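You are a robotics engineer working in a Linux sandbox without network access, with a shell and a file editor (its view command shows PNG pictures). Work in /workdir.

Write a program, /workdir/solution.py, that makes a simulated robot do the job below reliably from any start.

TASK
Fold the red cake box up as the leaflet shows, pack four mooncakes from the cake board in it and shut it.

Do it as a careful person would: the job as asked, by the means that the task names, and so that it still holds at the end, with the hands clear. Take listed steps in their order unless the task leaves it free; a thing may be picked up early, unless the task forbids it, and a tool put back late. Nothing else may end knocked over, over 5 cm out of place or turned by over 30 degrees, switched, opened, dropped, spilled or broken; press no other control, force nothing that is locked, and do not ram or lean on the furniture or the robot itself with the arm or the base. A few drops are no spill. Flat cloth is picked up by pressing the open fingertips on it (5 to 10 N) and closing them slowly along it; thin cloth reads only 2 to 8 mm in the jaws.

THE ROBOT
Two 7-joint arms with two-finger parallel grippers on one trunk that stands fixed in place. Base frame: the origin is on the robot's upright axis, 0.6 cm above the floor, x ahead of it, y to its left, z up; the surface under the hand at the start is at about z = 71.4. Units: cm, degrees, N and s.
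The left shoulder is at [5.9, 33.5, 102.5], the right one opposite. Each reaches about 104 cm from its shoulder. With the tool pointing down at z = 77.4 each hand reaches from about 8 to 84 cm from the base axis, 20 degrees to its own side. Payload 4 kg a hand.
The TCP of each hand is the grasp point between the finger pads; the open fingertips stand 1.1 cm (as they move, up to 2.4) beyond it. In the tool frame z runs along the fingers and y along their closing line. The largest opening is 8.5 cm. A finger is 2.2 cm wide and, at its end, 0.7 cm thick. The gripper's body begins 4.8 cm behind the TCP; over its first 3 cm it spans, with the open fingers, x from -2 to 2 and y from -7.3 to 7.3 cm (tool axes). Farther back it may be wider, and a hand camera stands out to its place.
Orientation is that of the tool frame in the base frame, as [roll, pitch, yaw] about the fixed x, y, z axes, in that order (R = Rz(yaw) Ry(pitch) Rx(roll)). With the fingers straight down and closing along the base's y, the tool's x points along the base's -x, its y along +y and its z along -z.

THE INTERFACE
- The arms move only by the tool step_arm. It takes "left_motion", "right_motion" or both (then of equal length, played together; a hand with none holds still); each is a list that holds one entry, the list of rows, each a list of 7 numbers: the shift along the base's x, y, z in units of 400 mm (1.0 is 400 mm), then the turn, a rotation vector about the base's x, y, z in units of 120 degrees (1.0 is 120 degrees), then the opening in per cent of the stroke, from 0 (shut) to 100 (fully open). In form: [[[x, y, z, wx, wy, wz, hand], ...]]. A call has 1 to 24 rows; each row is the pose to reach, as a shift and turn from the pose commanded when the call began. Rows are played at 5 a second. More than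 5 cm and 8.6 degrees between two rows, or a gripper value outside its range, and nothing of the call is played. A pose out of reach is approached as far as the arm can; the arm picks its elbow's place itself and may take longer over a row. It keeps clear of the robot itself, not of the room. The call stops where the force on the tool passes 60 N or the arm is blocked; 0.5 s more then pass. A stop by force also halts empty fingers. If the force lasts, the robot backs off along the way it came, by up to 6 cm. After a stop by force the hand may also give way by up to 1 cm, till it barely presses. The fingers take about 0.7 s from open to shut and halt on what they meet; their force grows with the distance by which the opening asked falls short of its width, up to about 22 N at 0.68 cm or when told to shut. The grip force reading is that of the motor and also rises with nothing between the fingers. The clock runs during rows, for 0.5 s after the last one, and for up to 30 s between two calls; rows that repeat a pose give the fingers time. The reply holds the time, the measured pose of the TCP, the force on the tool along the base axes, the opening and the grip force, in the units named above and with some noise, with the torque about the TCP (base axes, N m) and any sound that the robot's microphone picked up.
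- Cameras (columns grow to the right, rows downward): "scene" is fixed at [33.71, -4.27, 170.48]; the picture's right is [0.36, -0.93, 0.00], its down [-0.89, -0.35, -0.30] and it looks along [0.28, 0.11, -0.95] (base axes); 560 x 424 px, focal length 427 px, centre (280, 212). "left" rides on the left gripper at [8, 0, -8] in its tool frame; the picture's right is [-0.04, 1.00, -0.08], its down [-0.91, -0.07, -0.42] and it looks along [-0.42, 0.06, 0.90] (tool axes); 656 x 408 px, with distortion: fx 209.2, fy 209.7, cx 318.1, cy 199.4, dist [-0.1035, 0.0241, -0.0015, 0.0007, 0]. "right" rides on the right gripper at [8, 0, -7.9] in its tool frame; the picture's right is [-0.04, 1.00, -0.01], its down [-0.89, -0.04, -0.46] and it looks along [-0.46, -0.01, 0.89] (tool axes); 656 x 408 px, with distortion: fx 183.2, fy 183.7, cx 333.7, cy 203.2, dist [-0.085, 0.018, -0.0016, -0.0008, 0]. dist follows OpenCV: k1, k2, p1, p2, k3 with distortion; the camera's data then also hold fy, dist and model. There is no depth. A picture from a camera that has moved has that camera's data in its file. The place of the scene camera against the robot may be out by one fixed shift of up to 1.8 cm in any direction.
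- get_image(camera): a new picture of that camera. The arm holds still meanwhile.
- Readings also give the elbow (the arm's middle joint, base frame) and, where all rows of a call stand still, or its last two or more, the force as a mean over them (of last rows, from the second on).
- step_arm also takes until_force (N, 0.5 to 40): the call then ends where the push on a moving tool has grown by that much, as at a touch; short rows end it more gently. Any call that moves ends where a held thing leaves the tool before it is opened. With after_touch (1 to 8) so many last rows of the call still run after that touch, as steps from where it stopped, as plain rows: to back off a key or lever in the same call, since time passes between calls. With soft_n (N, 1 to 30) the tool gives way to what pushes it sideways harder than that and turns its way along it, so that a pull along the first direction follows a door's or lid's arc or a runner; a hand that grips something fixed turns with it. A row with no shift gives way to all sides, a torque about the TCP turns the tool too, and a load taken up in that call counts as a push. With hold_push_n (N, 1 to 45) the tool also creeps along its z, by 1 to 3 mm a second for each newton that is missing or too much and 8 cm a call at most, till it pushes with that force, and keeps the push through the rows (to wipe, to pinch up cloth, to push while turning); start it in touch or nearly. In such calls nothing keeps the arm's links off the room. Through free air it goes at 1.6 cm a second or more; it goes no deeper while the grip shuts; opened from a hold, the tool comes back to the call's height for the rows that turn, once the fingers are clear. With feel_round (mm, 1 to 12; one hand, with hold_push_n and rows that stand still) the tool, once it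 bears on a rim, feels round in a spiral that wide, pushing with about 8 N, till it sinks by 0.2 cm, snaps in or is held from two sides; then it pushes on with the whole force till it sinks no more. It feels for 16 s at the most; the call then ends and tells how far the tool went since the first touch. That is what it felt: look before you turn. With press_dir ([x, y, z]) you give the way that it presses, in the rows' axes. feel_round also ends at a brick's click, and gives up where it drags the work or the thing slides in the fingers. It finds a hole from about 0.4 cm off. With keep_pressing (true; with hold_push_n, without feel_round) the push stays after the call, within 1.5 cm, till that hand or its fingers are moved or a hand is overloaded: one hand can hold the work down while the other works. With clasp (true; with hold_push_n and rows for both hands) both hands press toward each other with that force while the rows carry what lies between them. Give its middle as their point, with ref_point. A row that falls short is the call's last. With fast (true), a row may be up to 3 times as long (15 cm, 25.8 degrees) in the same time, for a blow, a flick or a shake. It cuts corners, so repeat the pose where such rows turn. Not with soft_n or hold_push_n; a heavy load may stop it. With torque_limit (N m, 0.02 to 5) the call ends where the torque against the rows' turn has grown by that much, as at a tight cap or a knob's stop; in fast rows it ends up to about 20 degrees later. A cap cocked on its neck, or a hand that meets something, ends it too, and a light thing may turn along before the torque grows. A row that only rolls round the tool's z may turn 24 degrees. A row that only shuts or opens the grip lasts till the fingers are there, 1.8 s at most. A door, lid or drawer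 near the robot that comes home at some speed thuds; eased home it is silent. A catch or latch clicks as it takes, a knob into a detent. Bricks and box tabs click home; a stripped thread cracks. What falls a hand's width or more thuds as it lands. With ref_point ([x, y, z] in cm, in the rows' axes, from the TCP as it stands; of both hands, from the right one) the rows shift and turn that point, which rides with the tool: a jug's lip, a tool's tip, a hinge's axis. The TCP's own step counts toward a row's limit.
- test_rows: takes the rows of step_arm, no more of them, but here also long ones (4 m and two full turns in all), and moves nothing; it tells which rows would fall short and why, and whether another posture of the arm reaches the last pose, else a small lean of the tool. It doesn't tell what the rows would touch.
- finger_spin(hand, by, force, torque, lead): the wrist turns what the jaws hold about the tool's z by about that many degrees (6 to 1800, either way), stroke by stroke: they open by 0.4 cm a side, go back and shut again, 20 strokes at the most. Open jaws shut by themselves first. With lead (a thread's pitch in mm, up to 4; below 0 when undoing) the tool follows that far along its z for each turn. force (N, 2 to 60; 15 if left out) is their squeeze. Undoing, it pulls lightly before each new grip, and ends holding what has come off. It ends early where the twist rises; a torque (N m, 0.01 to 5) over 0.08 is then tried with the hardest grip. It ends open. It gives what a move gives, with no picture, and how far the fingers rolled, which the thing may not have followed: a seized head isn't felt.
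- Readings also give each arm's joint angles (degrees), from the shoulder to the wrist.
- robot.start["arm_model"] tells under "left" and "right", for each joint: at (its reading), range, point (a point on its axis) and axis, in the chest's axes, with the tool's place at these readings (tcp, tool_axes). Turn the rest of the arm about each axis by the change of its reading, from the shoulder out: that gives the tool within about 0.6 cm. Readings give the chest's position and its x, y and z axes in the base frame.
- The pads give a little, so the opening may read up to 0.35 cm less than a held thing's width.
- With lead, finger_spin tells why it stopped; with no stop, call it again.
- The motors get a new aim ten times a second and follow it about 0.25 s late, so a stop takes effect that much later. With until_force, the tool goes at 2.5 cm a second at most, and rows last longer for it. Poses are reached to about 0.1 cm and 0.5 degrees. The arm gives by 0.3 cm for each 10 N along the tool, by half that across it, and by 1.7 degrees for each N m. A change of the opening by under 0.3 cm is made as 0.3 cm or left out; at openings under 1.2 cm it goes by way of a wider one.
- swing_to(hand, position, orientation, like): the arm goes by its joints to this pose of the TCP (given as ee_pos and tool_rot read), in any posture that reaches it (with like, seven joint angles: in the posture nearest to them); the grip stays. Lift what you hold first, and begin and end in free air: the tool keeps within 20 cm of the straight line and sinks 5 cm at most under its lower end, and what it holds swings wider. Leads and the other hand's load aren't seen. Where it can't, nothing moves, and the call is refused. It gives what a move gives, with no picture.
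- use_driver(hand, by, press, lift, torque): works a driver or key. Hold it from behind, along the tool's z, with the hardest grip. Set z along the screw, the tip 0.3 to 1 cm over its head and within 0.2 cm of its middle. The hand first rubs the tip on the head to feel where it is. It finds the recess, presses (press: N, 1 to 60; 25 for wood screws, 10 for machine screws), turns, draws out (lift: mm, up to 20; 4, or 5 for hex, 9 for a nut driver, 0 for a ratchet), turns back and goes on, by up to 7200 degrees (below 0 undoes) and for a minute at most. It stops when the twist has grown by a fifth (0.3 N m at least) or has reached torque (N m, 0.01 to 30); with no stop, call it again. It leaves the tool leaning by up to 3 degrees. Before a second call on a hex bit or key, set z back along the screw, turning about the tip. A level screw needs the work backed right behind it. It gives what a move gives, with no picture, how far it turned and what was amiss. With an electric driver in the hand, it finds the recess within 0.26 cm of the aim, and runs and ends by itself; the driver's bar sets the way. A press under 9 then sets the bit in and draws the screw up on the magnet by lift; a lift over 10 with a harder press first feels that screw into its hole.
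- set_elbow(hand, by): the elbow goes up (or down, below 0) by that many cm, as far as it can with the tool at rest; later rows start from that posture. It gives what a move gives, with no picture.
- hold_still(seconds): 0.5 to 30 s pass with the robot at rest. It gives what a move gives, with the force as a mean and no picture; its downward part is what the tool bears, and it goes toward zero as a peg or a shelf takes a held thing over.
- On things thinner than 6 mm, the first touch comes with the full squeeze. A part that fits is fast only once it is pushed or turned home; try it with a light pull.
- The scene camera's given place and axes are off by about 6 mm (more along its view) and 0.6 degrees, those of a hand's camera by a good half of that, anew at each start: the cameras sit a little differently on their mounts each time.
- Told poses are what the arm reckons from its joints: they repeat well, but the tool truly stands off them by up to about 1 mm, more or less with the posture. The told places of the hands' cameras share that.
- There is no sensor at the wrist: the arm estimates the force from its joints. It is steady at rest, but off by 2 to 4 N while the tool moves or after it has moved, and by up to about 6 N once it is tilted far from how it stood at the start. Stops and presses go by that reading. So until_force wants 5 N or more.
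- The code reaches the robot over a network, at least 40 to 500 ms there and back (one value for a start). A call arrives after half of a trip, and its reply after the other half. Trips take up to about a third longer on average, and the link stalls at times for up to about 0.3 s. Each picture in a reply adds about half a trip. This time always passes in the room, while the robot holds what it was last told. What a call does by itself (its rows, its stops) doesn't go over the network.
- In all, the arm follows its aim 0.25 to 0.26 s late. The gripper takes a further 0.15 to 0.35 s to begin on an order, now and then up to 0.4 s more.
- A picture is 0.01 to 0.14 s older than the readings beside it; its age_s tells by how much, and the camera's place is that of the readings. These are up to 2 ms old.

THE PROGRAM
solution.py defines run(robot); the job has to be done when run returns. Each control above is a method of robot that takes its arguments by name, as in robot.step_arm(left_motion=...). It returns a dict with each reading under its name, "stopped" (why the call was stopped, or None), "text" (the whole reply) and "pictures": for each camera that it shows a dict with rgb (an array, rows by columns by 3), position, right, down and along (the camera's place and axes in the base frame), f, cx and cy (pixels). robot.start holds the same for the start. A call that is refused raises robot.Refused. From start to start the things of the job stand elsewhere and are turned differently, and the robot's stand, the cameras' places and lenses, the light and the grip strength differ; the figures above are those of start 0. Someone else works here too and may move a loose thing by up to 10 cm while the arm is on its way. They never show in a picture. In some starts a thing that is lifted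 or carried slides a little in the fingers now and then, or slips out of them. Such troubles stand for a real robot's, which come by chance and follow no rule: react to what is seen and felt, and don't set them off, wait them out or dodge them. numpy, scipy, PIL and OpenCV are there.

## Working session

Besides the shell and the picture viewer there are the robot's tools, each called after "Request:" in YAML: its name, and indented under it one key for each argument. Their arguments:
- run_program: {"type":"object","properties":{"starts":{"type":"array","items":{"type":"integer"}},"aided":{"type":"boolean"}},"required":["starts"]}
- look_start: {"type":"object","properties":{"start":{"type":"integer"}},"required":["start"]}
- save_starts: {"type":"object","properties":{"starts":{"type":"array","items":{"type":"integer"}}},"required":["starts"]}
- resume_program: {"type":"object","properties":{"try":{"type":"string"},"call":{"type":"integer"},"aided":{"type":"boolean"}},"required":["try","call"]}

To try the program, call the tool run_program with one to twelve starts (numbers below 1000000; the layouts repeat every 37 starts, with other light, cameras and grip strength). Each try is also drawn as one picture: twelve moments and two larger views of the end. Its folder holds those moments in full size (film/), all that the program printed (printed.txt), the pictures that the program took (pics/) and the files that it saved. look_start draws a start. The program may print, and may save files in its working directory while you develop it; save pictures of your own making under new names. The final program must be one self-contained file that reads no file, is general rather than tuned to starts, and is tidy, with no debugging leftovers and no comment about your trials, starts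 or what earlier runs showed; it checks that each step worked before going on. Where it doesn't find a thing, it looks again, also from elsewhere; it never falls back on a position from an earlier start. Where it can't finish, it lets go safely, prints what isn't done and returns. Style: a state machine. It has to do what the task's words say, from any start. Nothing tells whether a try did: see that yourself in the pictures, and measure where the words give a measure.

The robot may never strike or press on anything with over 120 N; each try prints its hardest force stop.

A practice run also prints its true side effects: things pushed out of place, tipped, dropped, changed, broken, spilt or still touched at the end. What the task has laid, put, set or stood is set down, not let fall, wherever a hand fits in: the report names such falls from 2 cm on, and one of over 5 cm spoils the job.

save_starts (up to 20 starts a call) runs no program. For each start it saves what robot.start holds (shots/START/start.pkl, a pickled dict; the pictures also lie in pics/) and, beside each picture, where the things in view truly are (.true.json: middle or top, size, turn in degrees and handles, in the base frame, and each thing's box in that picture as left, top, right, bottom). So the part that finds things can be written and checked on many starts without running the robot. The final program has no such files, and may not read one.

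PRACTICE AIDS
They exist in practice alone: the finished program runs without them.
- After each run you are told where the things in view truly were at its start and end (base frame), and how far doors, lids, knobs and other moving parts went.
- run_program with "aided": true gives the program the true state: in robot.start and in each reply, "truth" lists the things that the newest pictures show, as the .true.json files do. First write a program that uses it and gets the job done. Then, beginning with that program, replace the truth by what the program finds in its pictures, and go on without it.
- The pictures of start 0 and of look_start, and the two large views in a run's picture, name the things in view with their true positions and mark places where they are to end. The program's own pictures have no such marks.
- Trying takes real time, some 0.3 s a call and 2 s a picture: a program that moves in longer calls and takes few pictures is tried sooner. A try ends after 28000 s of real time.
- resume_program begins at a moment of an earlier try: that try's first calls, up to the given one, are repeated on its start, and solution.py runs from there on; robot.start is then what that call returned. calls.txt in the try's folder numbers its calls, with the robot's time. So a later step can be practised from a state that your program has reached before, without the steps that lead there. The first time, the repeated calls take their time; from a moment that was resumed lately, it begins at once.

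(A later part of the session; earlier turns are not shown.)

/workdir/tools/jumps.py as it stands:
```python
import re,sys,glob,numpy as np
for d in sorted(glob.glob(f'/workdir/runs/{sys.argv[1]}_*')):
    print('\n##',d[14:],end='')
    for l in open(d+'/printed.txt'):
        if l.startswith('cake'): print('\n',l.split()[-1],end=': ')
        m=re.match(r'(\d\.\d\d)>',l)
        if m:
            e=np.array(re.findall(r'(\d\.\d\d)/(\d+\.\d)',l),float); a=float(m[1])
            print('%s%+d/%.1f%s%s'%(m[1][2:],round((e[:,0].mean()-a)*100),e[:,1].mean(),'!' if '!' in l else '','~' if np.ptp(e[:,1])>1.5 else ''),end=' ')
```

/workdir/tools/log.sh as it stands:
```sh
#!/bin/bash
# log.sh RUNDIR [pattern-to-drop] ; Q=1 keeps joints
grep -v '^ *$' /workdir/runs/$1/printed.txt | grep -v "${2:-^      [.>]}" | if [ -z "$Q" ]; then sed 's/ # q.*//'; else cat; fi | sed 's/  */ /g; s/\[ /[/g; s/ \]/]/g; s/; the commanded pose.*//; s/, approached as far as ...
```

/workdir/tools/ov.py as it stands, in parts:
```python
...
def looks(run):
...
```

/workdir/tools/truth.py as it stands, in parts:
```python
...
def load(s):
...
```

View /workdir/v/a.png

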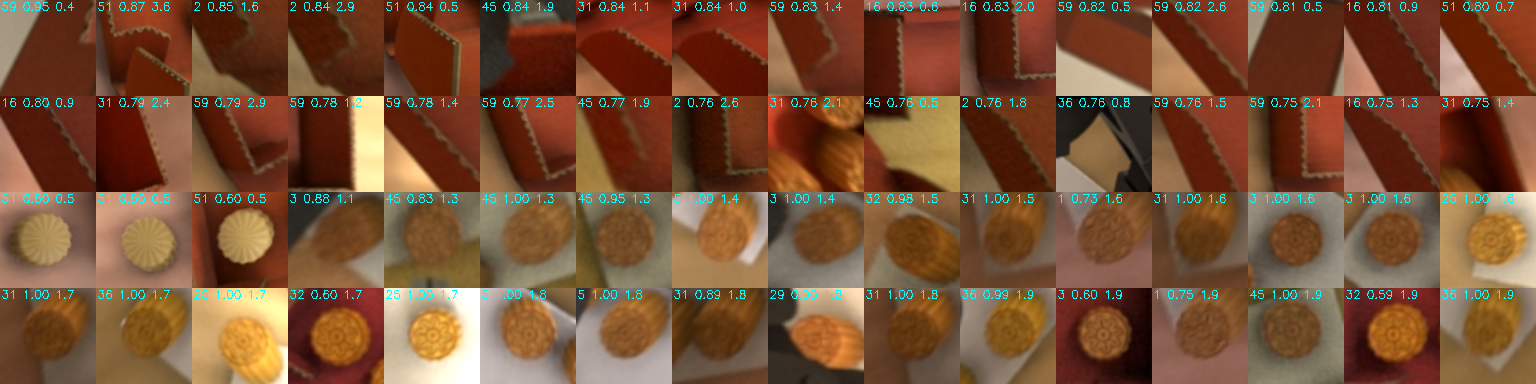

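```bash
cd /workdir && W=240 tools/log.sh 071_start51 | sed -n '/=== 19/,$p' | grep -v "look l " | head -42; ls runs/071_start51; for r in runs/0[5-7]*; do c=$(grep -c "slipped out" $r/printed.txt); [ $c -gt 0 ] && echo -n "$(basename $r):$c "; done
```

```text
=== 19 pack the cakes (after call 350)
 [354] cakes 3/4 [0.2 -0.3 -0.1] dD-0.8 [0.1 -0.3 -0.1] dD-0.7 [0.3 -0.5 -0.1] dD-0.7 IN
 [356] cakes 4/4 [0.1 -0.1 -0.1] dD-0.6 [0.1 -0.2 -0.1] dD-0.6 [0.1 -0.1 -0.1] dD-0.7 [0.2 -0. -0.1] dD-0.7 IN
 [358] cakes 4/4 [-0. 0.1 -0.1] dD-0.5 [-0.1 0. -0.1] dD-0.5 [-0. 0. -0.1] dD-0.4 [-0.1 -0.1 -0.1] dD-0.6 IN
=== 19 pack the cakes (after call 379)
 [383] cakes 3/4 [0.2 -0.3 -0.1] dD-0.7 [-0.1 -0. -0.1] dD-0.1 [0.4 -0.5 -0.1] dD-0.7 IN [-3.2 3.4 1.7]
 [385] cakes 4/4 [0.1 -0.2 -0.1] dD-0.6 [0.1 -0.1 -0.1] dD-0.7 [0.2 -0. -0.1] dD-0.6 [0.3 -0.1 -0.1] dD-0.4 IN [-3.2 3.4 1.7]
 [387] cakes 4/4 [-0. 0.1 -0.1] dD-0.5 [-0.1 -0. -0.1] dD-0.6 [0.1 0.1 -0.1] dD-0.5 [-0.4 -0.7 -0.6] dD-0.5 IN [-3.2 3.4 1.7]
 [401] !! stopped in row 4 (right hand): the held thing left the tool
 [407] !! stopped in row 4 (right hand): the held thing left the tool
Setback at "pack the cakes": it slipped out of the fingers
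=== 19 pack the cakes (after call 409)
 [413] cakes 3/4 [-0.1 -0. -0.1] dD-0.1 [0.3 -0.5 -0.1] dD-0.7 [0.1 1.1 0.6] dD-2.2 IN [-3.2 3.5 1.7]
 [415] cakes 4/4 [0.1 -0.2 -0.1] dD-0.6 [0.2 -0.1 -0.1] dD-0.8 [0.1 -0.4 0.6] dD-0.5 [0.4 -0.1 -0.1] dD-0.6 IN [-3.2 3.5 1.7]
 [417] cakes 3/4 [0.1 0.2 0.6] dD-0.7 [0. -0. -0.1] dD-0.3 [0.3 -0.8 -0.6] dD-0.4 IN [-3.2 3.5 1.7]
=== 19 pack the cakes (after call 435)
 [439] cakes 3/4 [-0.1 -0. -0.1] dD-0.1 [-0. -0.2 -0.1] dD-0.2 [0.3 -0.5 -0.1] dD-0.7 IN [-3.2 3.4 1.7] [3.3 3.3 1.7]
 [441] cakes 4/4 [0.1 -0.2 -0.1] dD-0.6 [0.1 -0.1 -0.1] dD-0.8 [-0. 0.3 -0.1] dD-1.0 [0.4 -0.1 -0.1] dD-0.7 IN [-3.2 3.4 1.7] [3.3 3.3 1.7]
 [443] cakes 2/4 [-0.1 0. -0.1] dD-0.4 [-0. -0. -0.1] dD-0.5 IN [-3.2 3.4 1.7] [3.3 3.3 1.7]
 [458] !! stopped in row 1 (right hand): the held thing left the tool
Setback at "pack the cakes": it slipped out of the fingers
=== 19 pack the cakes (after call 460)
 [464] cakes 3/4 [-0. -0.2 -0.1] dD-0.2 [-0.1 -0. -0.1] dD-0.1 [0.3 -0.5 -0.1] dD-0.7 IN [-3.3 3.4 1.7] [3.3 3.3 1.7]
 [466] cakes 4/4 [0.1 -0.1 -0.1] dD-0.6 [0.1 -0.1 -0.1] dD-0.8 [-0.1 0.3 -0.1] dD-1.0 [0.4 -0.1 -0.1] dD-0.6 IN [-3.3 3.4 1.7] [3.3 3.3 1.7]
 [468] cakes 2/4 [-0.1 -0. -0.1] dD-0.4 [0. 0. -0.1] dD-0.5 IN [-3.3 3.4 1.7] [3.3 3.3 1.7]
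=== 19 pack the cakes (after call 489)
 [493] cakes 4/4 [-0. -0.1 -0.1] dD-0.2 [-0.1 -0. -0.1] dD-0.1 [0. -0. -0.1] dD-0.1 [0.3 -0.5 -0.1] dD-0.7 IN [-3.2 3.4 1.7] [3.3 3.3 1.7] [-3.3 -3. 1.7]
 [495] cakes 3/4 [0.1 -0.1 -0.1] dD-0.8 [-0.1 0.3 -0.1] dD-1.0 [0.3 -0.1 -0.1] dD-0.6 IN [-3.2 3.4 1.7] [3.3 3.3 1.7] [-3.3 -3. 1.7]
 [497] cakes 2/4 [-0.1 0. -0.1] dD-0.5 [0.1 0.1 -0.1] dD-0.5 IN [-3.2 3.4 1.7] [3.3 3.3 1.7] [-3.3 -3. 1.7]
 [516] !! stopped in row 9 (right hand): the held thing left the tool
=== 19 pack the cakes (after call 519)
 [523] cakes 4/4 [0. -0.1 -0.1] dD-0.1 [-0. 0.1 -0.1] dD-0.2 [-0.1 -0.2 -0.1] dD-0.1 [-0.1 -0. -0.1] dD-0.1 IN [-3.2 3.4 1.7] [3.3 3.3 1.7] [-3.3 -2.9 1.7] [3.2 -3. 1.7]
=== 20 shut the lid (after call 523)
 [550] look lr [46. 10.9 -80.3] err [0.1 -0.05] -0.1 ag [0.89 0.96] ba=85/nan li=95/92 fl=90/nan 
The box is folded, packed and shut.
=== end after call 550
calls.txt
film
film.png
looks.pkl
pics
printed.txt
solution.py
state0.pkl
state1.pkl
state10.pkl
state11.pkl
state12.pkl
state13.pkl
state14.pkl
state15.pkl
state16.pkl
state17.pkl
state18.pkl
state19.pkl
state2.pkl
state20.pkl
state21.pkl
state3.pkl
state4.pkl
state5.pkl
state6.pkl
state7.pkl
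state8.pkl
state9.pkl
055_start1:1 058_start28:1 060_start32:1 071_start5:1 071_start51:2 071_start55:1 
```

```bash
cd /workdir && W=150 tools/log.sh 071_start51 zzz | sed -n '/\[387\]/,/\[409\]/p;/\[444\]/,/\[459\]/p' | cut -c1-110; python3 - <<'E'
import pickle
for l in pickle.load(open('/workdir/runs/071_start51/looks.pkl','rb')):
    if l['n'] in (387,415,466,523) and 'cakes' in l:
        print(l['n'],[ {k:v for k,v in q.items() if k in('centre','size','tilt','upside_down','state')} for q in l['cakes']])
print(l.keys())
E
W=150 tools/log.sh 071_start58 zzz | sed -n '/=== 19/,/\[325\]/p' | cut -c1-200
```

```text
 [387] cakes 4/4 [-0. 0.1 -0.1] dD-0.5 [-0.1 -0. -0.1] dD-0.6 [0.1 0.1 -0.1] dD-0.5 [-0.4 -0.7 -0.6] dD-0.5 IN
 .[388] r [17. 21.4 6.9] give [0.02 -0.07 -0.07] gap 6.24 0.0
 .[389] r [16.8 21.8 2.2] give [-0.04 -0.07 -0.07] gap 6.24 0.0
 .[390] r [16.8 21.8 2.] give [-0.04 -0.08 -0.06] gap 5.32 0.1
 .[391] r [16.8 21.8 2.] give [-0.04 -0.08 -0.06] gap 5.24 0.0
 .[392] r [16.8 21.8 2.] give [-0.04 -0.08 -0.06] gap 5.12 0.1
 .[393] r [16.8 21.8 2.] give [-0.04 -0.08 -0.06] gap 5.12 0.0
 .[394] r [16.8 21.8 1.9] give [-0.03 -0.08 -0.06] gap 5.04 0.3
 .[395] r [16.8 21.8 1.9] give [-0.05 -0.08 -0.06] gap 5.04 0.1
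 .[396] r [16.8 21.8 1.9] give [-0.04 -0.08 -0.06] gap 4.93 0.3
 .[397] r [16.8 21.8 1.9] give [-0.04 -0.08 -0.06] gap 4.87 0.2
 .[398] r [16.8 21.8 1.9] give [-0.04 -0.08 -0.05] gap 4.79 0.7
 .[399] r [16.8 21.8 1.9] give [-0.04 -0.1 -0.05] gap 4.76 1.8
 .[400] r [16.8 21.8 1.9] give [-0.05 -0.1 -0.04] gap 4.76 2.2
 [401] !! stopped in row 4 (right hand): the held thing left the tool
 .[402] r [16.9 21.9 1.9] give [0.01 0.04 -0.03] gap 4.68 1.2
 .[403] r [16.8 21.9 1.9] give [-0.02 0.03 -0.02] gap 4.65 2.5
 .[404] r [16.8 21.9 5.6] give [-0. 0.01 -0.02] gap 4.65 2.2
 .[405] r [13. 3.5 5.8] give [0.02 0.01 0.01] gap 4.65 2.6
 [406] look l [45.9 10.9 -79.9] err [0.08 -0.17] 0.3 ag [0.98] 
 [407] !! stopped in row 4 (right hand): the held thing left the tool
 .[407] r [8.8 3.5 6.2] give [0. 0. 0.] gap 4.59 2.0
Setback at "pack the cakes": it slipped out of the fingers
 .[408] r [8.8 3.5 6.4] give [-0.03 -0.02 0.] gap 5.4 0.0
 .[409] r [8.8 3.5 15.6] give [0.01 -0.02 0.02] gap 5.4 0.0
 .[444] r [30.2 15.6 7.] give [-0.01 -0.02 -0.05] gap 6.24 0.1
 .[445] r [30.2 15.7 2.2] give [0.01 0.02 -0.04] gap 6.24 0.1
 .[446] r [30.3 15.7 2.1] give [0.05 0.04 0.03] gap 5.29 0.0
 .[447] r [30.3 15.7 2.1] give [0.05 0.04 0.03] gap 5.21 0.0
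 .[448] r [30.3 15.7 2.1] give [0.05 0.04 0.03] gap 5.21 0.1
 .[449] r [30.3 15.7 2.1] give [0.05 0.04 0.03] gap 5.07 0.0
 .[450] r [30.3 15.7 2.] give [0.05 0.04 0.03] gap 5.07 0.1
 .[451] r [30.3 15.7 2.] give [0.05 0.04 0.03] gap 4.96 0.0
 .[452] r [30.3 15.7 2.] give [0.05 0.04 0.03] gap 4.87 0.0
 .[453] r [30.3 15.7 2.] give [0.05 0.04 0.03] gap 4.87 0.0
 .[454] r [30.3 15.7 2.] give [0.05 0.03 0.03] gap 4.79 1.1
 .[455] r [30.3 15.7 2.] give [0.04 0.03 0.04] gap 4.76 2.0
 .[456] r [30.3 15.7 2.] give [0.03 0.03 0.05] gap 4.76 3.2
 .[457] r [30.2 15.7 5.7] give [0. 0.05 0.08] gap 4.79 0.1
 [458] !! stopped in row 1 (right hand): the held thing left the tool
 .[458] r [29.1 14.4 5.6] give [0. 0. 0.] gap 4.65 0.0
Setback at "pack the cakes": it slipped out of the fingers
 .[459] r [29.1 14.4 5.8] give [0.03 0.04 0.] gap 5.43 0.0
387 [{'centre': [48.7, 14.7, 74.5], 'size': [4.8, 4.8, 2.6], 'tilt': 0}, {'centre': [66.6, -16.1, 75.4], 'size': [4.8, 4.8, 2.6], 'tilt': 0}, {'centre': [70.3, -1.9, 75.4], 'size': [4.8, 4.8, 2.6], 'tilt': 0}, {'centre': [74.1, -9.8, 75.4], 'size': [4.8, 4.8, 2.6], 'tilt': 0}]
415 [{'centre': [48.7, 14.7, 74.5], 'size': [4.8, 4.8, 2.6], 'tilt': 0}, {'centre': [51.7, -2.9, 74.2], 'size': [4.8, 4.8, 2.6], 'tilt': 180}, {'centre': [66.6, -16.1, 75.4], 'size': [4.8, 4.8, 2.6], 'tilt': 0}, {'centre': [74.1, -9.8, 75.4], 'size': [4.8, 4.8, 2.6], 'tilt': 0}]
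466 [{'centre': [48.7, 14.7, 74.5], 'size': [4.8, 4.8, 2.6], 'tilt': 0}, {'centre': [49.7, 8.2, 74.5], 'size': [4.8, 4.8, 2.6], 'tilt': 180}, {'centre': [66.8, -16.4, 75.4], 'size': [4.8, 4.8, 2.6], 'tilt': 0}, {'centre': [74.1, -9.8, 75.4], 'size': [4.8, 4.8, 2.6], 'tilt': 0}]
523 [{'centre': [48.7, 14.7, 74.5], 'size': [4.8, 4.8, 2.6], 'tilt': 0}, {'centre': [49.7, 8.2, 74.5], 'size': [4.8, 4.8, 2.6], 'tilt': 180}, {'centre': [42.4, 13.6, 74.5], 'size': [4.8, 4.8, 2.6], 'tilt': 0}, {'centre': [43.5, 7.2, 74.5], 'size': [4.8, 4.8, 2.6], 'tilt': 0}]
dict_keys(['n', 'pics', 'prior', 'fit', 'kw', 'loose', 'pose', 'ang', 'mounts', 'levels'])
=== 19 pack the cakes (after call 307)
 .[308] l [-30. -5.9 25.9] give [-0. 0.01 -0.02] gap 0.0 68.3
 [309] look l [52.2 6.7 -90.1] err [0.06 0.13] -0.5 ag [0.82 0.82] 
 .[310] r [4.1 -0. 16.9] give [0.08 -0.02 -0.11] gap 0.0 67.8
 [311] cakes 0/4 IN
 .[312] r [24.7 9.8 21.9] give [0.01 -0.08 -0.1] gap 0.0 68.5
 [313] cakes 4/4 [-0.1 -0.1 -0.2] dD-0.6 [-0.1 -0.2 -0.2] dD-0.5 [-0.2 -0.2 -0.2] dD-0.5 [-0.1 -0.1 -0.2] dD-0.4 IN
 .[314] r [27.4 -4.6 10.9] give [-0.02 -0.08 -0.11] gap 8.51 0.0
 [315] cakes 4/4 [0. -0.1 -0.2] dD-0.4 [-0. -0. -0.2] dD-0.4 [0.1 -0.2 -0.2] dD-0.6 [-0.1 -0.3 -0.2] dD-0.5 IN
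 .[316] r [27.4 -4.6 6.9] give [0.05 -0.13 -0.12] gap 6.23 0.1
 .[317] r [27.4 -4.4 2.6] give [0.04 0.06 0.36] gap 6.29 2.2
 .[318] r [27.4 -4.4 2.3] give [0.08 0.09 0.08] gap 6.29 3.7
 .[319] r [27.4 -4.4 2.1] give [0.03 0.07 0.06] gap 5.36 2.5
 .[320] r [27.3 -4.6 5.2] give [-0.01 -0.09 -0.42] gap 5.32 0.2
 .[321] r [13. 3.4 5.1] give [-0.01 -0.1 -0.47] gap 5.32 0.0
 [322] look l [52.2 6.6 -90.] err [0.14 0.15] -0.4 ag [0.83 0.83] 
 .[323] r [-3.2 3.3 4.6] give [0.01 -0.14 -0.48] gap 5.32 0.0
 [324] look l [52.2 6.6 -90.] err [0.13 0.16] -0.2 ag [0.79 0.79] 
 .[325] r [-3.3 3.3 0.5] give [-0.05 -0.13 -0.47] gap 5.32 0.0
=== 19 pack the cakes (after call 327)
 .[328] l [-30. -6.3 25.9] give [0.02 -0.03 -0.07] gap 0.0 68.5
 [329] look l [52.2 6.6 -90.] err [0.12 0.1] -0.2 ag [0.82 0.82] 
 .[330] r [4. -0.1 16.6] give [-0.04 -0.11 -0.41] gap 0.0 69.0
 .[331] r [4.1 -0. 17.] give [0.07 -0.01 -0.02] gap 0.0 69.1
 [332] cakes 0/4 IN
 .[333] r [24.6 9.8 22.] give [-0.07 0. -0.05] gap 0.0 68.5
 [334] cakes 4/4 [-0.2 -0.2 -0.2] dD-0.5 [-0.2 -0.2 -0.2] dD-0.6 [-0.1 0. 0.3] dD-0.5 [-0.2 -0.2 -0.2] dD-0.5 IN
 .[335] r [30.8 0.2 10.9] give [0.05 -0.05 -0.06] gap 8.47 0.0
 [336] cakes 4/4 [-0.4 -0.5 -0.6] dD-0.4 [-0. -0.1 -0.2] dD-0.4 [0.2 0.1 0.3] dD-0.8 [-0. 0. -0.2] dD-0.3 IN
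 .[337] r [30.7 0.5 7.] give [-0.01 0.01 -0.03] gap 5.87 0.0
 .[338] r [30.7 0.5 2.2] give [0.02 -0.03 -0.08] gap 5.87 0.2
 .[339] r [30.7 0.5 2.] give [0.03 -0.02 -0.06] gap 5.0 0.1
 .[340] r [30.7 0.5 2.] give [0.03 -0.02 -0.06] gap 4.92 0.1
 .[341] r [30.7 0.5 2.] give [0.03 -0.02 -0.06] gap 4.88 0.2
 .[342] r [30.7 0.5 2.] give [0.03 -0.02 -0.06] gap 4.88 0.1
 .[343] r [30.7 0.5 2.] give [0.02 -0.03 -0.05] gap 4.81 0.1
 .[344] r [30.7 0.5 2.] give [0.02 -0.03 -0.05] gap 4.77 0.3
 .[345] r [30.7 0.5 2.] give [0.01 -0.03 -0.04] gap 4.67 1.0
 .[346] r [30.7 0.4 2.] give [0.01 -0.07 -0.02] gap 4.6 1.4
 .[347] r [30.7 0.5 2.] give [0.02 -0.05 0.01] gap 4.52 2.9
 .[348] r [30.7 0.5 5.5] give [0.02 -0.05 -0.06] gap 4.48 2.6
 .[349] r [13. 3.5 5.6] give [-0.01 0.06 0.] gap 4.48 3.2
 [350] look l [52.2 6.6 -90.1] err [0.13 0.13] -0.4 ag [0.82 0.82] 
 .[351] r [-3.2 3.5 5.] give [0.02 0.01 -0.06] gap 4.48 3.1
 [352] look l [52.2 6.6 -89.9] err [0.12 0.09] -0.1 ag [0.81 0.81] 
 .[353] r [-3.2 3.5 1.] give [0.03 -0.01 0.01] gap 4.48 2.7
 .[354] r [-3.1 3.5 0.9] give [0.07 0.03 -0.06] gap 5.36 0.0
 .[355] r [-3.2 3.5 9.] give [0.01 0.05 0.04] gap 5.36 0.2
=== 19 pack the cakes (after call 355)
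 .[356] l [-30. -6.2 25.9] give [0.03 -0.03 -0.07] gap 0.0 67.9
 [357] look l [52.2 6.6 -90.1] err [0.13 0.16] -0.2 ag [0.85] 
 .[358] r [3.9 -0.1 17.] give [-0.06 -0.06 0.02] gap 0.0 64.9
 [359] cakes 1/4 [-0.1 0.1 0.4] dD-0.2 IN [-3. 3.5 1.3]
 .[360] r [24.6 9.8 22.] give [-0.06 -0.02 -0.04] gap 0.0 64.9
 [361] cakes 4/4 [-0.1 -0.1 -0.2] dD-0.5 [-0.1 -0.1 -0.2] dD-0.5 [-0.1 -0.1 -0.2] dD-0.6 [0. -0.1 0.4] dD-1.0 IN [-3. 3.5 1.3]
 .[362] r [28.5 5.2 11.] give [0.05 0.01 -0.02] gap 8.51 0.0
 [363] cakes 3/4 [-0. -0.1 -0.2] dD-0.5 [-0.2 -0.3 -0.2] dD-0.6 [-0. -0.1 -0.2] dD-0.4 IN [-3. 3.5 1.3]
 .[364] r [28.4 5.2 6.9] give [-0.01 -0.05 -0.08] gap 6.23 0.1
 .[365] r [28.4 5.2 2.2] give [0.03 -0.02 -0.01] gap 6.23 0.0
 .[366] r [28.4 5.2 2.1] give [0.03 -0.01 0.02] gap 5.32 0.2
 .[367] r [28.4 5.2 2.1] give [0.03 -0.01 0.02] gap 5.24 0.1
 .[368] r [28.4 5.2 2.] give [0.03 -0.01 0.02] gap 5.24 0.0
 .[369] r [28.4 5.2 2.] give [0.03 -0.02 0.02] gap 5.17 0.1
 .[370] r [28.4 5.2 2.] give [0.03 -0.01 0.02] gap 5.04 0.1
 .[371] r [28.4 5.2 2.] give [0.03 -0.01 0.02] gap 5.0 0.1
 .[372] r [28.4 5.2 2.] give [0.03 -0.01 0.02] gap 5.0 0.0
 .[373] r [28.4 5.2 2.] give [0.03 -0.01 0.02] gap 4.88 0.4
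 .[374] r [28.4 5.2 2.] give [0.03 -0.01 0.02] gap 4.85 0.3
 .[375] r [28.4 5.2 2.] give [0.03 -0.01 0.02] gap 4.85 0.1
 .[376] r [28.4 5.2 2.] give [0.03 -0.01 0.04] gap 4.71 0.6
 [377] !! stopped in row 4 (right hand): the held thing left the tool
 .[378] r [28.4 5.2 1.9] give [0.02 -0.02 -0.02] gap 4.77 0.1
 .[379] r [28.4 5.2 1.9] give [0.03 -0.01 -0.] gap 4.6 0.1
 .[380] r [28.4 5.2 1.9] give [0.03 -0.01 -0.] gap 4.52 0.0
 .[381] r [28.4 5.2 1.9] give [0.03 -0.01 -0.] gap 4.52 0.0
 .[382] r [28.4 5.2 1.9] give [0.03 -0.01 -0.] gap 4.45 0.0
 .[383] r [28.4 5.2 1.9] give [0.03 -0.01 -0.] gap 4.41 0.0
 .[384] r [28.4 5.2 1.9] give [0.03 -0.01 -0.] gap 4.31 0.1
 .[385] r [28.4 5.2 1.9] give [0.03 -0.01 -0.] gap 4.24 0.0
 .[386] r [28.4 5.2 1.9] give [0.03 -0.01 -0.] gap 4.2 0.4
 .[387] r [28.4 5.2 1.9] give [0.03 -0.01 0.01] gap 4.08 0.6
 .[388] r [28.4 5.2 1.9] give [0.03 -0.01 0.02] gap 4.08 1.0
 .[389] r [28.4 5.2 1.9] give [0.03 -0.01 0.04] gap 4.01 1.5
 .[390] r [28.4 5.2 1.9] give [0.04 -0.04 0.05] gap 3.91 2.8
 .[391] r [28.4 5.2 5.6] give [-0.02 -0.01 0.02] gap 3.91 2.7
 .[392] r [13. 3.5 5.5] give [-0.03 -0.03 -0.08] gap 3.91 3.2
 [393] look l [52.1 6.6 -89.9] err [0.14 0.09] -0.2 ag [0.81 0.81] 
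 .[394] r [3.2 3.4 5.1] give [0. -0.09 -0.05] gap 3.91 2.8
 [395] look l [52.2 6.6 -90.] err [0.15 0.13] -0.2 ag [0.8 0.8] 
 .[396] r [3.2 3.5 1.] give [-0.02 -0.02 -0.03] gap 3.91 2.8
 .[397] r [3.2 3.5 1.] give [0. -0.02 -0.] gap 4.77 0.0
 .[398] r [3.2 3.5 9.] give [-0.03 -0. 0.03] gap 4.77 0.2
=== 19 pack the cakes (after call 398)
 .[399] l [-30. -6.2 25.9] give [-0.02 -0.02 -0.] gap 0.0 68.4
 [400] look l [52.2 6.6 -90.] err [0.15 0.09] -0.2 ag [0.81 0.81] 
 .[401] r [4. -0.1 17.] give [0.05 -0.07 -0.] gap 0.0 68.6
 [402] cakes 2/4 [0. 0.1 -0.1] dD-0.4 [-0.2 0.1 0.4] dD-0.2 IN [-3. 3.5 1.3] [3.1 3.6 1.7]
 .[403] r [24.5 9.8 21.9] give [-0.12 -0.03 -0.06] gap 0.0 68.5
 [404] cakes 4/4 [-0.1 -0. -0.2] dD-0.6 [-0.1 -0.1 -0.2] dD-0.5 [0.1 0.2 -0.1] dD-0.6 [0. -0.1 0.4] dD-1.0 IN [-3. 3.5 1.3] [3.1 3.6 1.7]
 .[405] r [34.6 7.6 10.9] give [-0.04 -0.02 -0.06] gap 8.51 0.1
 [406] cakes 2/4 [-0.1 0. -0.2] dD-0.5 [-0.7 -0.4 -0.6] dD-0.4 IN [-3. 3.5 1.3] [3.1 3.6 1.7]
 .[407] r [34.6 7.6 7.] give [-0.05 -0. -0.01] gap 6.23 0.3
 .[408] r [34.6 7.5 2.3] give [-0.05 -0.07 0.03] gap 6.23 0.1
 .[409] r [34.6 7.5 2.1] give [-0.04 -0.07 0.02] gap 5.32 0.1
 .[410] r [34.6 7.5 2.1] give [-0.04 -0.07 0.02] gap 5.24 0.0
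 .[411] r [34.6 7.5 2.1] give [-0.04 -0.07 0.02] gap 5.24 0.0
 .[412] r [34.6 7.5 2.] give [-0.04 -0.07 0.02] gap 5.11 0.1
 .[413] r [34.6 7.5 2.] give [-0.04 -0.07 0.02] gap 5.04 0.1
 .[414] r [34.6 7.5 2.] give [-0.04 -0.07 0.02] gap 5.0 0.1
 .[415] r [34.6 7.5 2.] give [-0.04 -0.07 0.01] gap 4.96 0.1
 .[416] r [34.6 7.5 2.] give [-0.04 -0.07 0.02] gap 4.92 0.0
 .[417] r [34.6 7.5 2.] give [-0.04 -0.07 0.02] gap 4.88 0.1
 .[418] r [34.6 7.5 2.] give [-0.04 -0.07 0.01] gap 4.77 0.0
 .[419] r [34.6 7.5 2.] give [-0.04 -0.07 0.02] gap 4.67 1.4
 .[420] r [34.6 7.5 2.] give [-0.04 -0.07 0.02] gap 4.67 0.6
 [421] !! stopped in row 4 (right hand): the held thing left the tool
 .[422] r [34.6 7.6 1.9] give [-0.05 -0.03 -0.05] gap 4.6 0.2
 .[423] r [34.6 7.6 1.9] give [0.01 -0. -0.06] gap 4.52 0.0
 .[424] r [34.6 7.6 1.9] give [-0. -0. -0.06] gap 4.41 0.0
 .[425] r [34.6 7.6 1.8] give [-0. -0. -0.06] gap 4.41 0.2
 .[426] r [34.6 7.6 1.8] give [-0. -0. -0.06] gap 4.31 0.2
 .[427] r [34.6 7.6 1.8] give [-0. -0. -0.06] gap 4.31 0.1
 .[428] r [34.6 7.6 1.8] give [-0. -0. -0.06] gap 4.24 0.1
 .[429] r [34.6 7.6 1.8] give [-0. -0. -0.06] gap 4.12 0.2
 .[430] r [34.6 7.6 1.8] give [-0. -0. -0.06] gap 4.12 0.1
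 .[431] r [34.6 7.6 1.8] give [-0. -0. -0.05] gap 4.08 1.0
 .[432] r [34.6 7.6 1.8] give [-0. -0. -0.05] gap 3.95 1.0
 [433] !! stopped in row 4 (right hand): the held thing left the tool
 .[434] r [34.6 7.6 1.9] give [0.01 0.02 0.04] gap 3.95 0.2
 .[435] r [34.6 7.6 1.9] give [0.01 0.02 0.05] gap 3.84 0.1
 .[436] r [34.6 7.6 1.9] give [0.01 0.02 0.05] gap 3.84 0.2
 .[437] r [34.6 7.6 1.9] give [0.01 0.02 0.05] gap 3.76 0.0
Setback at "pack the cakes": there is no cake between the fingers
 .[438] r [34.6 7.6 2.] give [0.01 0.02 0.05] gap 4.56 0.0
 .[439] r [34.6 7.6 17.] give [0. -0.05 0.01] gap 4.56 0.1
=== 19 pack the cakes (after call 439)
 .[440] l [-30. -6.2 25.9] give [-0.01 -0.02 -0.] gap 0.0 68.3
 [441] look l [52.2 6.6 -90.] err [0.14 0.09] -0.0 ag [0.84 0.84] 
 .[442] r [4.1 0. 17.] give [0.12 0.01 0.03] gap 0.0 62.1
 [443] cakes 2/4 [-0.1 0.1 0.4] dD-0.1 [0.1 0.1 -0.1] dD-0.4 IN [-3. 3.5 1.3] [3.1 3.6 1.7]
 .[444] r [24.6 9.9 22.] give [-0.05 0.06 0.01] gap 0.0 62.1
 [445] cakes 4/4 [-0.1 -0.1 -0.2] dD-0.5 [-0.1 -0.1 -0.2] dD-1.3 [0.1 0.3 -0.1] dD-0.6 [-0. -0. 0.4] dD-0.9 IN [-3. 3.5 1.3] [3.1 3.6 1.7]
 .[446] r [34.6 7.7 11.] give [-0.04 0.02 -0.03] gap 8.47 0.0
 [447] cakes 2/4 [-0.7 -0.3 -0.6] dD-0.4 [-0. -0.1 -0.2] dD-1.3 IN [-3. 3.5 1.3] [3.1 3.6 1.7]
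 .[448] r [34.5 7.7 7.] give [-0.05 -0.01 0.02] gap 5.87 0.1
 .[449] r [34.6 7.7 2.2] give [-0.04 -0. -0.04] gap 5.87 0.1
 .[450] r [34.6 7.7 2.1] give [-0.01 -0.02 0.02] gap 5.0 0.2
 .[451] r [34.6 7.7 2.1] give [-0.01 -0.02 0.02] gap 4.92 0.0
 .[452] r [34.6 7.7 2.1] give [-0.01 -0.02 0.02] gap 4.92 0.1
 .[453] r [34.6 7.7 2.] give [-0.01 -0.02 0.02] gap 4.81 0.1
 .[454] r [34.6 7.7 2.] give [-0.01 -0.02 0.02] gap 4.81 0.0
 .[455] r [34.6 7.7 2.] give [-0.01 -0.02 0.02] gap 4.71 0.0
 .[456] r [34.6 7.7 2.] give [-0.01 -0.02 0.02] gap 4.6 0.1
 .[457] r [34.6 7.7 2.] give [-0.01 -0.02 0.02] gap 4.6 0.1
 .[458] r [34.6 7.7 2.] give [-0.01 -0.02 0.02] gap 4.56 0.1
 .[459] r [34.6 7.7 2.] give [-0.01 -0.02 0.02] gap 4.45 0.0
 .[460] r [34.6 7.7 2.] give [-0.01 -0.02 0.02] gap 4.45 0.0
 .[461] r [34.6 7.7 2.] give [-0.01 -0.02 0.02] gap 4.31 0.1
 .[462] r [34.6 7.7 2.] give [-0.01 -0.02 0.02] gap 4.28 0.0
 .[463] r [34.6 7.7 1.9] give [-0.01 -0.02 0.02] gap 4.28 0.1
 .[464] r [34.6 7.7 1.9] give [-0.01 -0.02 0.02] gap 4.2 0.0
 .[465] r [34.6 7.7 1.9] give [-0.01 -0.02 0.02] gap 4.12 0.1
 .[466] r [34.6 7.7 1.9] give [-0.01 -0.02 0.02] gap 4.01 0.1
 .[467] r [34.6 7.7 1.9] give [-0.01 -0.02 0.02] gap 4.05 0.2
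 .[468] r [34.6 7.7 1.9] give [-0.01 -0.02 0.02] gap 3.95 0.0
 .[469] r [34.6 7.7 1.9] give [-0.01 -0.02 0.02] gap 3.84 0.0
 .[470] r [34.6 7.7 1.9] give [-0.01 -0.02 0.02] gap 3.88 0.0
 .[471] r [34.6 7.7 1.9] give [-0.01 -0.02 0.02] gap 3.76 0.0
 .[472] r [34.6 7.7 1.9] give [-0.01 -0.02 0.02] gap 3.72 0.1
 .[473] r [34.6 7.7 1.9] give [-0.01 -0.02 0.02] gap 3.69 0.0
 .[474] r [34.6 7.7 1.9] give [-0.01 -0.02 0.02] gap 3.51 0.0
 .[475] r [34.6 7.7 1.9] give [-0.01 -0.02 0.02] gap 3.55 0.0
 .[476] r [34.6 7.7 1.9] give [-0.01 -0.02 0.02] gap 3.48 0.0
Setback at "pack the cakes": there is no cake between the fingers
 .[477] r [34.6 7.7 2.] give [-0.01 -0.02 0.02] gap 4.28 0.0
 .[478] r [34.5 7.7 17.] give [-0.03 -0.01 0.02] gap 4.24 0.1
=== 19 pack the cakes (after call 478)
 .[479] l [-30. -6.2 25.9] give [0.02 -0.01 -0.] gap 0.0 68.5
 [480] look l [52.2 6.6 -90.] err [0.13 0.07] 0.0 ag [0.81 0.81] 
 .[481] r [4.2 0. 17.] give [0.15 0.02 -0.04] gap 0.0 48.2
 [482] cakes 2/4 [0.1 0. -0.1] dD-0.4 [-0.2 0.1 0.4] dD-0.1 IN [-3. 3.5 1.3] [3.1 3.6 1.7]
 .[483] r [24.6 9.8 22.] give [-0.02 0.01 0.03] gap 0.0 49.0
 [484] cakes 4/4 [-0.1 -0.1 -0.2] dD-0.5 [-0.1 -0.1 -0.2] dD-1.3 [0.1 0.3 -0.1] dD-0.6 [0. -0. 0.4] dD-0.9 IN [-3. 3.5 1.3] [3.1 3.6 1.7]
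 .[485] r [34.6 7.7 11.] give [-0.03 0.01 0.] gap 8.51 0.1
 [486] cakes 2/4 [-0.7 -0.3 -0.6] dD-0.4 [-0.1 -0.1 -0.2] dD-1.3 IN [-3. 3.5 1.3] [3.1 3.6 1.7]
 .[487] r [34.6 7.6 7.] give [-0.01 -0. -0.] gap 5.93 0.1
 .[488] r [34.6 7.6 2.3] give [0.03 -0.02 0.03] gap 5.93 0.0
 .[489] r [34.6 7.7 2.1] give [-0.03 -0. 0.03] gap 5.04 0.3
 .[490] r [34.6 7.7 2.1] give [-0.03 -0. 0.03] gap 4.92 0.3
 .[491] r [34.6 7.7 2.1] give [-0.03 -0. 0.03] gap 4.92 0.1
 .[492] r [34.6 7.7 2.1] give [-0.03 -0. 0.03] gap 4.81 0.0
 .[493] r [34.6 7.7 2.] give [-0.03 -0. 0.03] gap 4.81 0.3
 .[494] r [34.6 7.7 2.] give [-0.03 -0. 0.03] gap 4.67 0.0
 .[495] r [34.6 7.7 2.] give [-0.03 -0. 0.03] gap 4.67 0.8
 .[496] r [34.6 7.7 2.] give [-0.03 -0. 0.03] gap 4.56 0.0
 .[497] r [34.6 7.7 2.] give [-0.03 -0. 0.03] gap 4.48 0.0
 .[498] r [34.6 7.7 2.] give [-0.03 -0. 0.03] gap 4.45 0.2
 .[499] r [34.6 7.7 2.] give [-0.03 -0. 0.03] gap 4.35 0.1
 .[500] r [34.6 7.7 2.] give [-0.03 -0. 0.03] gap 4.41 0.1
 .[501] r [34.6 7.7 2.] give [-0.03 -0. 0.03] gap 4.28 0.0
 .[502] r [34.6 7.7 2.] give [-0.03 -0. 0.03] gap 4.2 0.2
 .[503] r [34.6 7.7 2.] give [-0.03 -0. 0.03] gap 4.2 0.1
 .[504] r [34.6 7.7 1.9] give [-0.03 -0. 0.03] gap 4.08 0.1
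 .[505] r [34.6 7.7 1.9] give [-0.03 -0. 0.03] gap 4.08 0.1
 .[506] r [34.6 7.7 1.9] give [-0.03 -0. 0.03] gap 4.01 0.0
 .[507] r [34.6 7.7 1.9] give [-0.03 -0. 0.03] gap 3.91 0.0
 .[508] r [34.6 7.7 1.9] give [-0.03 -0. 0.03] gap 3.91 0.0
 .[509] r [34.6 7.7 1.9] give [-0.03 -0. 0.03] gap 3.84 0.1
 .[510] r [34.6 7.7 1.9] give [-0.03 -0. 0.03] gap 3.76 0.2
 .[511] r [34.6 7.7 1.9] give [-0.03 -0. 0.03] gap 3.69 0.0
 .[512] r [34.6 7.7 1.9] give [-0.03 -0. 0.03] gap 3.59 0.1
 .[513] r [34.6 7.7 1.9] give [-0.03 -0. 0.03] gap 3.51 0.0
 .[514] r [34.6 7.7 1.9] give [-0.03 -0. 0.03] gap 3.51 0.1
 .[515] r [34.6 7.7 1.9] give [-0.03 -0. 0.03] gap 3.48 0.3
Setback at "pack the cakes": there is no cake between the fingers
 .[516] r [34.6 7.7 2.] give [-0.03 -0. 0.03] gap 4.28 0.0
 .[517] r [34.6 7.7 17.] give [0.01 0.02 0.08] gap 4.28 0.1
=== 19 pack the cakes (after call 517)
 .[518] l [-30. -6.2 25.9] give [0.04 -0.01 -0.] gap 0.0 68.1
 [519] look l [52.2 6.6 -90.1] err [0.14 0.11] -0.1 ag [0.84 0.84] 
 .[520] r [4.1 0. 17.] give [0.1 0.04 0.02] gap 0.0 63.0
 [521] cakes 2/4 [0.1 0.1 -0.1] dD-0.4 [-0.2 0.1 0.4] dD-0.2 IN [-3. 3.5 1.3] [3.1 3.6 1.7]
 .[522] r [24.6 9.8 22.] give [-0.01 -0.01 0.03] gap 0.0 62.7
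 [523] cakes 4/4 [-0.2 -0.1 -0.2] dD-0.5 [-0.1 -0. -0.2] dD-1.4 [0. 0.3 -0.1] dD-0.7 [-0.1 -0.1 0.4] dD-1.0 IN [-3. 3.5 1.3] [3.1 3.6 1.7]
 .[524] r [34.5 7.7 11.] give [-0.02 0.03 0.01] gap 8.51 0.0
 [525] cakes 2/4 [-0.3 -0.1 -0.2] dD-0.5 [-0.1 -0. -0.2] dD-1.3 IN [-3. 3.5 1.3] [3.1 3.6 1.7]
 .[526] r [34.6 7.7 7.1] give [-0.01 0. 0.08] gap 5.93 0.1
 .[527] r [34.6 7.7 2.2] give [-0.01 -0.02 -0.06] gap 5.93 0.1
 .[528] r [34.6 7.7 2.1] give [-0.01 0.03 0.06] gap 4.96 0.1
 .[529] r [34.6 7.7 2.1] give [-0.01 0.03 0.06] gap 4.96 0.2
 .[530] r [34.6 7.7 2.1] give [-0.01 0.03 0.06] gap 4.88 0.1
 .[531] r [34.6 7.7 2.1] give [-0.01 0.03 0.06] gap 4.85 0.1
 .[532] r [34.6 7.7 2.1] give [-0.01 0.03 0.06] gap 4.81 0.1
 .[533] r [34.6 7.7 2.1] give [-0.01 0.03 0.06] gap 4.71 0.1
 .[534] r [34.6 7.7 2.1] give [-0.01 0.03 0.06] gap 4.64 0.0
 .[535] r [34.6 7.7 2.] give [-0.01 0.03 0.06] gap 4.6 0.2
 .[536] r [34.6 7.7 2.] give [-0.01 0.03 0.06] gap 4.52 0.1
 .[537] r [34.6 7.7 2.] give [-0.01 0.03 0.06] gap 4.52 0.2
 .[538] r [34.6 7.7 2.] give [-0.01 0.03 0.06] gap 4.41 0.1
 .[539] r [34.6 7.7 2.] give [-0.01 0.03 0.06] gap 4.41 0.1
 .[540] r [34.6 7.7 2.] give [-0.01 0.03 0.06] gap 4.28 0.0
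 .[541] r [34.6 7.7 2.] give [-0.01 0.03 0.06] gap 4.2 0.2
 .[542] r [34.6 7.7 2.] give [-0.01 0.03 0.06] gap 4.2 0.1
 .[543] r [34.6 7.7 2.] give [-0.01 0.03 0.06] gap 4.08 0.0
 .[544] r [34.6 7.7 2.] give [-0.01 0.03 0.06] gap 4.08 0.1
 .[545] r [34.6 7.7 2.] give [-0.01 0.03 0.06] gap 3.95 0.0
 .[546] r [34.6 7.7 1.9] give [-0.01 0.03 0.06] gap 3.88 0.1
 .[547] r [34.6 7.7 1.9] give [-0.01 0.03 0.06] gap 3.88 0.0
 .[548] r [34.6 7.7 1.9] give [-0.01 0.03 0.06] gap 3.8 0.1
 .[549] r [34.6 7.7 1.9] give [-0.01 0.03 0.06] gap 3.72 0.1
 .[550] r [34.6 7.7 1.9] give [-0.01 0.03 0.06] gap 3.65 0.2
 .[551] r [34.6 7.7 1.9] give [-0.01 0.03 0.06] gap 3.65 0.5
 .[552] r [34.6 7.7 1.9] give [-0.01 0.03 0.06] gap 3.51 0.0
 .[553] r [34.6 7.7 1.9] give [-0.01 0.03 0.06] gap 3.51 0.8
 .[554] r [34.6 7.7 1.9] give [-0.01 0.03 0.06] gap 3.51 0.4
Setback at "pack the cakes": there is no cake between the fingers
 .[555] r [34.6 7.7 2.] give [-0.01 0.03 0.06] gap 4.28 0.0
 .[556] r [34.6 7.7 17.] give [0.02 0. 0.01] gap 4.28 0.1
=== 19 pack the cakes (after call 556)
 .[557] l [-30. -6.3 26.] give [0.02 -0.01 0.01] gap 0.0 68.2
 [558] look l [52.2 6.6 -90.] err [0.13 0.09] -0.0 ag [0.82 0.82] 
 .[559] r [4.2 0.1 17.] give [0.15 0.07 -0.01] gap 0.0 68.8
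 [560] cakes 2/4 [0.1 0.1 -0.1] dD-0.4 [-0.2 0.1 0.4] dD-0.1 IN [-3. 3.5 1.3] [3.1 3.6 1.7]
 .[561] r [24.7 9.9 22.] give [0.06 0.04 0.04] gap 0.0 68.8
 [562] cakes 4/4 [-0.1 -0.2 -0.2] dD-0.5 [-0. -0.1 -0.2] dD-1.4 [0.1 0.2 -0.1] dD-0.8 [-0. -0.2 0.4] dD-1.0 IN [-3. 3.5 1.3] [3.1 3.6 1.7]
 .[563] r [34.7 7.8 11.] give [-0. 0.05 0.02] gap 8.47 0.1
 [564] cakes 2/4 [-0.7 -0.4 -0.6] dD-0.4 [-0.1 -0.1 -0.2] dD-1.3 IN [-3. 3.5 1.3] [3.1 3.6 1.7]
 .[565] r [34.6 7.7 7.1] give [-0.02 0.03 0.06] gap 5.93 0.1
 .[566] r [34.6 7.6 2.3] give [0.02 -0.03 0.05] gap 5.87 0.1
 .[567] r [34.6 7.6 2.1] give [0.02 -0.05 0.06] gap 5.0 0.2
 .[568] r [34.6 7.6 2.1] give [0.02 -0.05 0.06] gap 5.0 0.0
 .[569] r [34.6 7.6 2.1] give [0.02 -0.05 0.06] gap 4.88 0.0
 .[570] r [34.6 7.6 2.1] give [0.02 -0.05 0.06] gap 4.81 0.2
 .[571] r [34.6 7.6 2.1] give [0.02 -0.05 0.06] gap 4.81 0.1
 .[572] r [34.6 7.6 2.1] give [0.02 -0.05 0.06] gap 4.67 0.1
 .[573] r [34.6 7.6 2.1] give [0.02 -0.05 0.06] gap 4.64 0.1
 .[574] r [34.6 7.6 2.] give [0.02 -0.05 0.06] gap 4.56 0.1
 .[575] r [34.6 7.6 2.] give [0.02 -0.05 0.06] gap 4.56 0.1
 .[576] r [34.6 7.6 2.] give [0.02 -0.05 0.06] gap 4.48 0.1
 .[577] r [34.6 7.6 2.] give [0.02 -0.05 0.06] gap 4.48 0.1
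 .[578] r [34.6 7.6 2.] give [0.02 -0.05 0.06] gap 4.41 0.3
 .[579] r [34.6 7.6 2.] give [0.02 -0.05 0.06] gap 4.31 0.1
 .[580] r [34.6 7.6 2.] give [0.02 -0.05 0.06] gap 4.2 0.0
 .[581] r [34.6 7.6 2.] give [0.02 -0.05 0.06] gap 4.2 0.1
 .[582] r [34.6 7.6 2.] give [0.02 -0.05 0.06] gap 4.16 0.0
 .[583] r [34.6 7.6 2.] give [0.02 -0.05 0.06] gap 4.08 0.0
 .[584] r [34.6 7.6 2.] give [0.02 -0.05 0.06] gap 3.95 0.1
 .[585] r [34.6 7.6 1.9] give [0.02 -0.05 0.06] gap 3.95 0.1
 .[586] r [34.6 7.6 1.9] give [0.02 -0.05 0.06] gap 3.84 0.5
 .[587] r [34.6 7.6 1.9] give [0.02 -0.05 0.06] gap 3.84 0.2
 .[588] r [34.6 7.6 1.9] give [0.02 -0.05 0.06] gap 3.72 0.2
 .[589] r [34.6 7.6 1.9] give [0.02 -0.05 0.06] gap 3.69 0.1
 .[590] r [34.6 7.6 1.9] give [0.02 -0.05 0.06] gap 3.59 0.0
 .[591] r [34.6 7.6 1.9] give [0.02 -0.05 0.06] gap 3.59 0.1
 .[592] r [34.6 7.6 1.9] give [0.02 -0.05 0.06] gap 3.48 0.0
 .[593] r [34.6 7.6 1.9] give [0.02 -0.05 0.06] gap 3.48 0.0
Setback at "pack the cakes": there is no cake between the fingers
 .[594] r [34.6 7.6 2.] give [0.02 -0.05 0.06] gap 4.28 0.1
 .[595] r [34.6 7.6 17.] give [-0.01 0. 0.04] gap 4.28 0.0
Not done: pack the cakes; shut the lid
=== end after call 595
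```

```bash
cd /workdir && cat /tmp/exp2.py; python3 tools/jumps.py 073 | cut -c1-330; for r in 073_start52 073_start55 073_start58; do head -2 runs/$r/calls.txt | cut -c1-80; done; grep -h "=== 19" runs/071_start{5,43,50,51,52,54,55,57,58,45,59}/printed.txt -m1
```

```text
def run(robot):
    arms = Arms(robot); rng = np.random.default_rng(1)
    arms.swing(LEFT, Pose(vec(48, 36, TABLE_GUESS + 32), upright(-X)))
    arms.swing(RIGHT, Pose(vec(55, -20, TABLE_GUESS + 32), upright(-X)))
    t = robot.get_image(camera='right')['truth']
    if isinstance(t, dict): t = t.get('things', t)
    cakes = [q for q in t if q['name'] == 'mooncake']
    def call(*gaps):
        t0 = arms.reply['time_s']
        arms.reply = r = robot.step_arm(right_motion=[[[0, 0, 0, 0, 0, 0, g / STROKE * 100] for g in gaps]])
        arms.aim[RIGHT] = arms.aim[RIGHT].opened(gaps[-1])
        if r['stopped']: arms.aim[RIGHT] = arms.measured(RIGHT)
        return '%.2f>%.2f/%.1f(%.1f%s)' % (gaps[-1], arms.opening(RIGHT), arms.squeeze(RIGHT), r['time_s'] - t0, ' !' + re.search(r'row (\d+)', r['stopped'])[1] if r['stopped'] else '')
    n = 0
    for q in cakes:
        foot = vec(*q['centre'][:2], q['foot_top_z'][0]); D = q['size'][0]
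        def pose(az, up=0, gap=D + 1.2):
            rot = arms.in_reach(RIGHT, foot + 9 * Z, upright(heading(az)))
            return Pose(foot + (1.2 + up) * Z + 0.5 * rot[:, 2], rot, D).opened(gap)
        arms.travel(RIGHT, pose(45, 9), pose(45), step=2)
        print('cake', q['centre'], D)
        n += 1; hard = abs(cakes[0]['centre'][2] - 75.1) < 0.15
        T = D - 0.08
        gaps = np.arange(T - (0.2 if hard else 0.4), T + 0.15, 0.02) if n <= 3 else np.arange(T - 0.24, T - 0.9, -0.03)
        for gap in gaps:
            a = call(D + 0.6, gap, gap, gap); f = []
            for _ in range(2): arms.wait(0.5); f.append('%.2f/%.1f' % (arms.opening(RIGHT), arms.squeeze(RIGHT)))
            print(a, *f)
            if arms.squeeze(RIGHT) < 0.3 and gap < T - 0.15: break
        call(D + 1.2, D + 1.2)
        arms.move(RIGHT, pose(45, 9), step=2)
    print(' ' * 3000)

## 073_start52
 4.8: 52+16/8.5 54+14/8.2 56+17/7.3 58+15/7.9 60+13/5.7 62-2/0.1! 64-4/0.1 66+5/0.1 68+5/0.1 70+0/0.1 72+4/0.1 74+7/0.1 76+3/0.1 78+0/0.1 80+1/0.1 82-1/0.1 84-1/0.1 86-2/0.2 
 4.8: 52+14/12.7! 54-2/0.1! 
 4.8: 52+16/10.1 54+14/9.5 56+12/9.0 58+5/11.0 60+13/6.3 62+1/0.3! 64-1/0.2 66+2/0.0 68+8/0.1 70+3/0.1 72+1/0.1 74-1/0.1 76+3/0.2 78-2/0.1 80-1/0.1 82-1/0.1 84+5/0.1 86+3/0.3 
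 4.8: 48+20/9.9 45+23/10.2 42+18/14.7 39+24/12.8 36+24/15.8 33+27/16.4 30+30/16.9 27+33/17.0 24+31/22.5 21+31/24.3 18+34/25.3 15+37/27.0 12+40/28.3 09+36/31.6 06+39/32.2 03+42/30.3 00+39/33.8 97+40/34.4 94+43/34.4 91+41/34.7 88+44/35.7 85+47/35.3 
## 073_start55
 4.9: 42+18/4.3 44+16/3.8 46+18/3.3 48+16/3.2 50+14/3.4 52+15/2.5 54+13/2.4 56+11/2.2 58+9/2.1 60+7/2.0 62+5/2.8 64+8/1.5 66+11/0.3! 68-1/0.3 70-3/0.1 72+4/0.1 74+2/0.1 76+4/0.1 78+2/0.1 80+0/0.1 82+6/0.1 84+0/0.1 86+6/0.1 88+4/0.1 90+2/0.1 92-4/0.1 94+6/0.0 96+4/0.1 
 4.9: 42+17/4.3 44+15/4.4 46+15/3.4 48+1/1.2 50+2/0.4 52+4/0.4 54+2/0.3 56+0/0.1 
 4.9: 42+18/4.7 44+20/4.3 46+14/4.3 48+19/3.1 50-3/4.9!~ 
 4.9: 58+6/1.9 55+9/1.6 52+12/1.8 49+11/2.0 46+14/3.3! 43+16/2.8 40+16/3.6 37+19/4.2 34+18/4.8 31+21/4.9 28+20/5.4 25+23/6.6 22+26/6.2 19+25/8.1 16+24/6.6 13+27/8.0 10+29/8.3 07+29/8.9 04+36/8.7 01+30/8.5 98+34/9.3 95+37/8.9 
## 073_start58
 4.8: 32+3/4.1 34+7/2.7 36+9/2.3 38-3/4.4 40+5/1.8 42+6/1.7 44+4/1.7 46+6/1.3 48+4/1.2 50+2/1.2 52+4/1.0 54-1/0.9 56+0/1.1 58+1/1.0 60+7/0.6 62+5/0.5 64+3/0.8 66+1/0.1 68-1/0.1 70+1/0.1 72-1/0.2 74-3/0.1 76+5/0.1 78-1/0.3 80+5/0.0 82+3/0.1 84+1/0.1 86+6/0.0 
 4.8: 32+9/3.2 34+7/3.2 36+5/2.8 38-3/4.2 40+8/2.3 42-7/4.0 44+4/1.9 46-5/3.1 48+4/1.6 50+2/1.8 52+0/1.4 54+2/1.2 56+0/1.1 58-2/1.0 60+6/1.1 62+5/0.9 64+3/0.4 66+1/0.9 68-1/0.8 70+7/0.1 72+5/0.0 74-3/0.1 76-5/0.1 78+4/0.1 80+1/0.0 82-1/0.1 84+4/0.1 86+2/0.1 
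 4.8: 32-4/4.8 34+7/2.4 36+9/0.0! 
 4.8: 48-7/4.2 45-10/4.4 42+6/2.4 39+6/3.1~ 36-2/4.6 33+2/3.8 30+1/4.5 27-7/4.7 24-4/4.7 21+3/3.4 18+6/4.1 15+1/4.9 12+0/4.7 09+7/3.9 06+6/4.8 03+5/5.3 00+8/5.1 97+8/5.3 94+7/5.7 91+0/0.1! 
1 2.1 s step_arm
2 4.6 s swing_to
1 2.1 s step_arm
2 5.7 s swing_to
1 2.2 s step_arm
2 6.2 s swing_to
=== 19 pack the cakes (after call 387)
=== 19 pack the cakes (after call 326)
=== 19 pack the cakes (after call 314)
=== 19 pack the cakes (after call 350)
=== 19 pack the cakes (after call 325)
=== 19 pack the cakes (after call 301)
=== 19 pack the cakes (after call 299)
=== 19 pack the cakes (after call 340)
=== 19 pack the cakes (after call 307)
=== 19 pack the cakes (after call 338)
=== 19 pack the cakes (after call 313)
```

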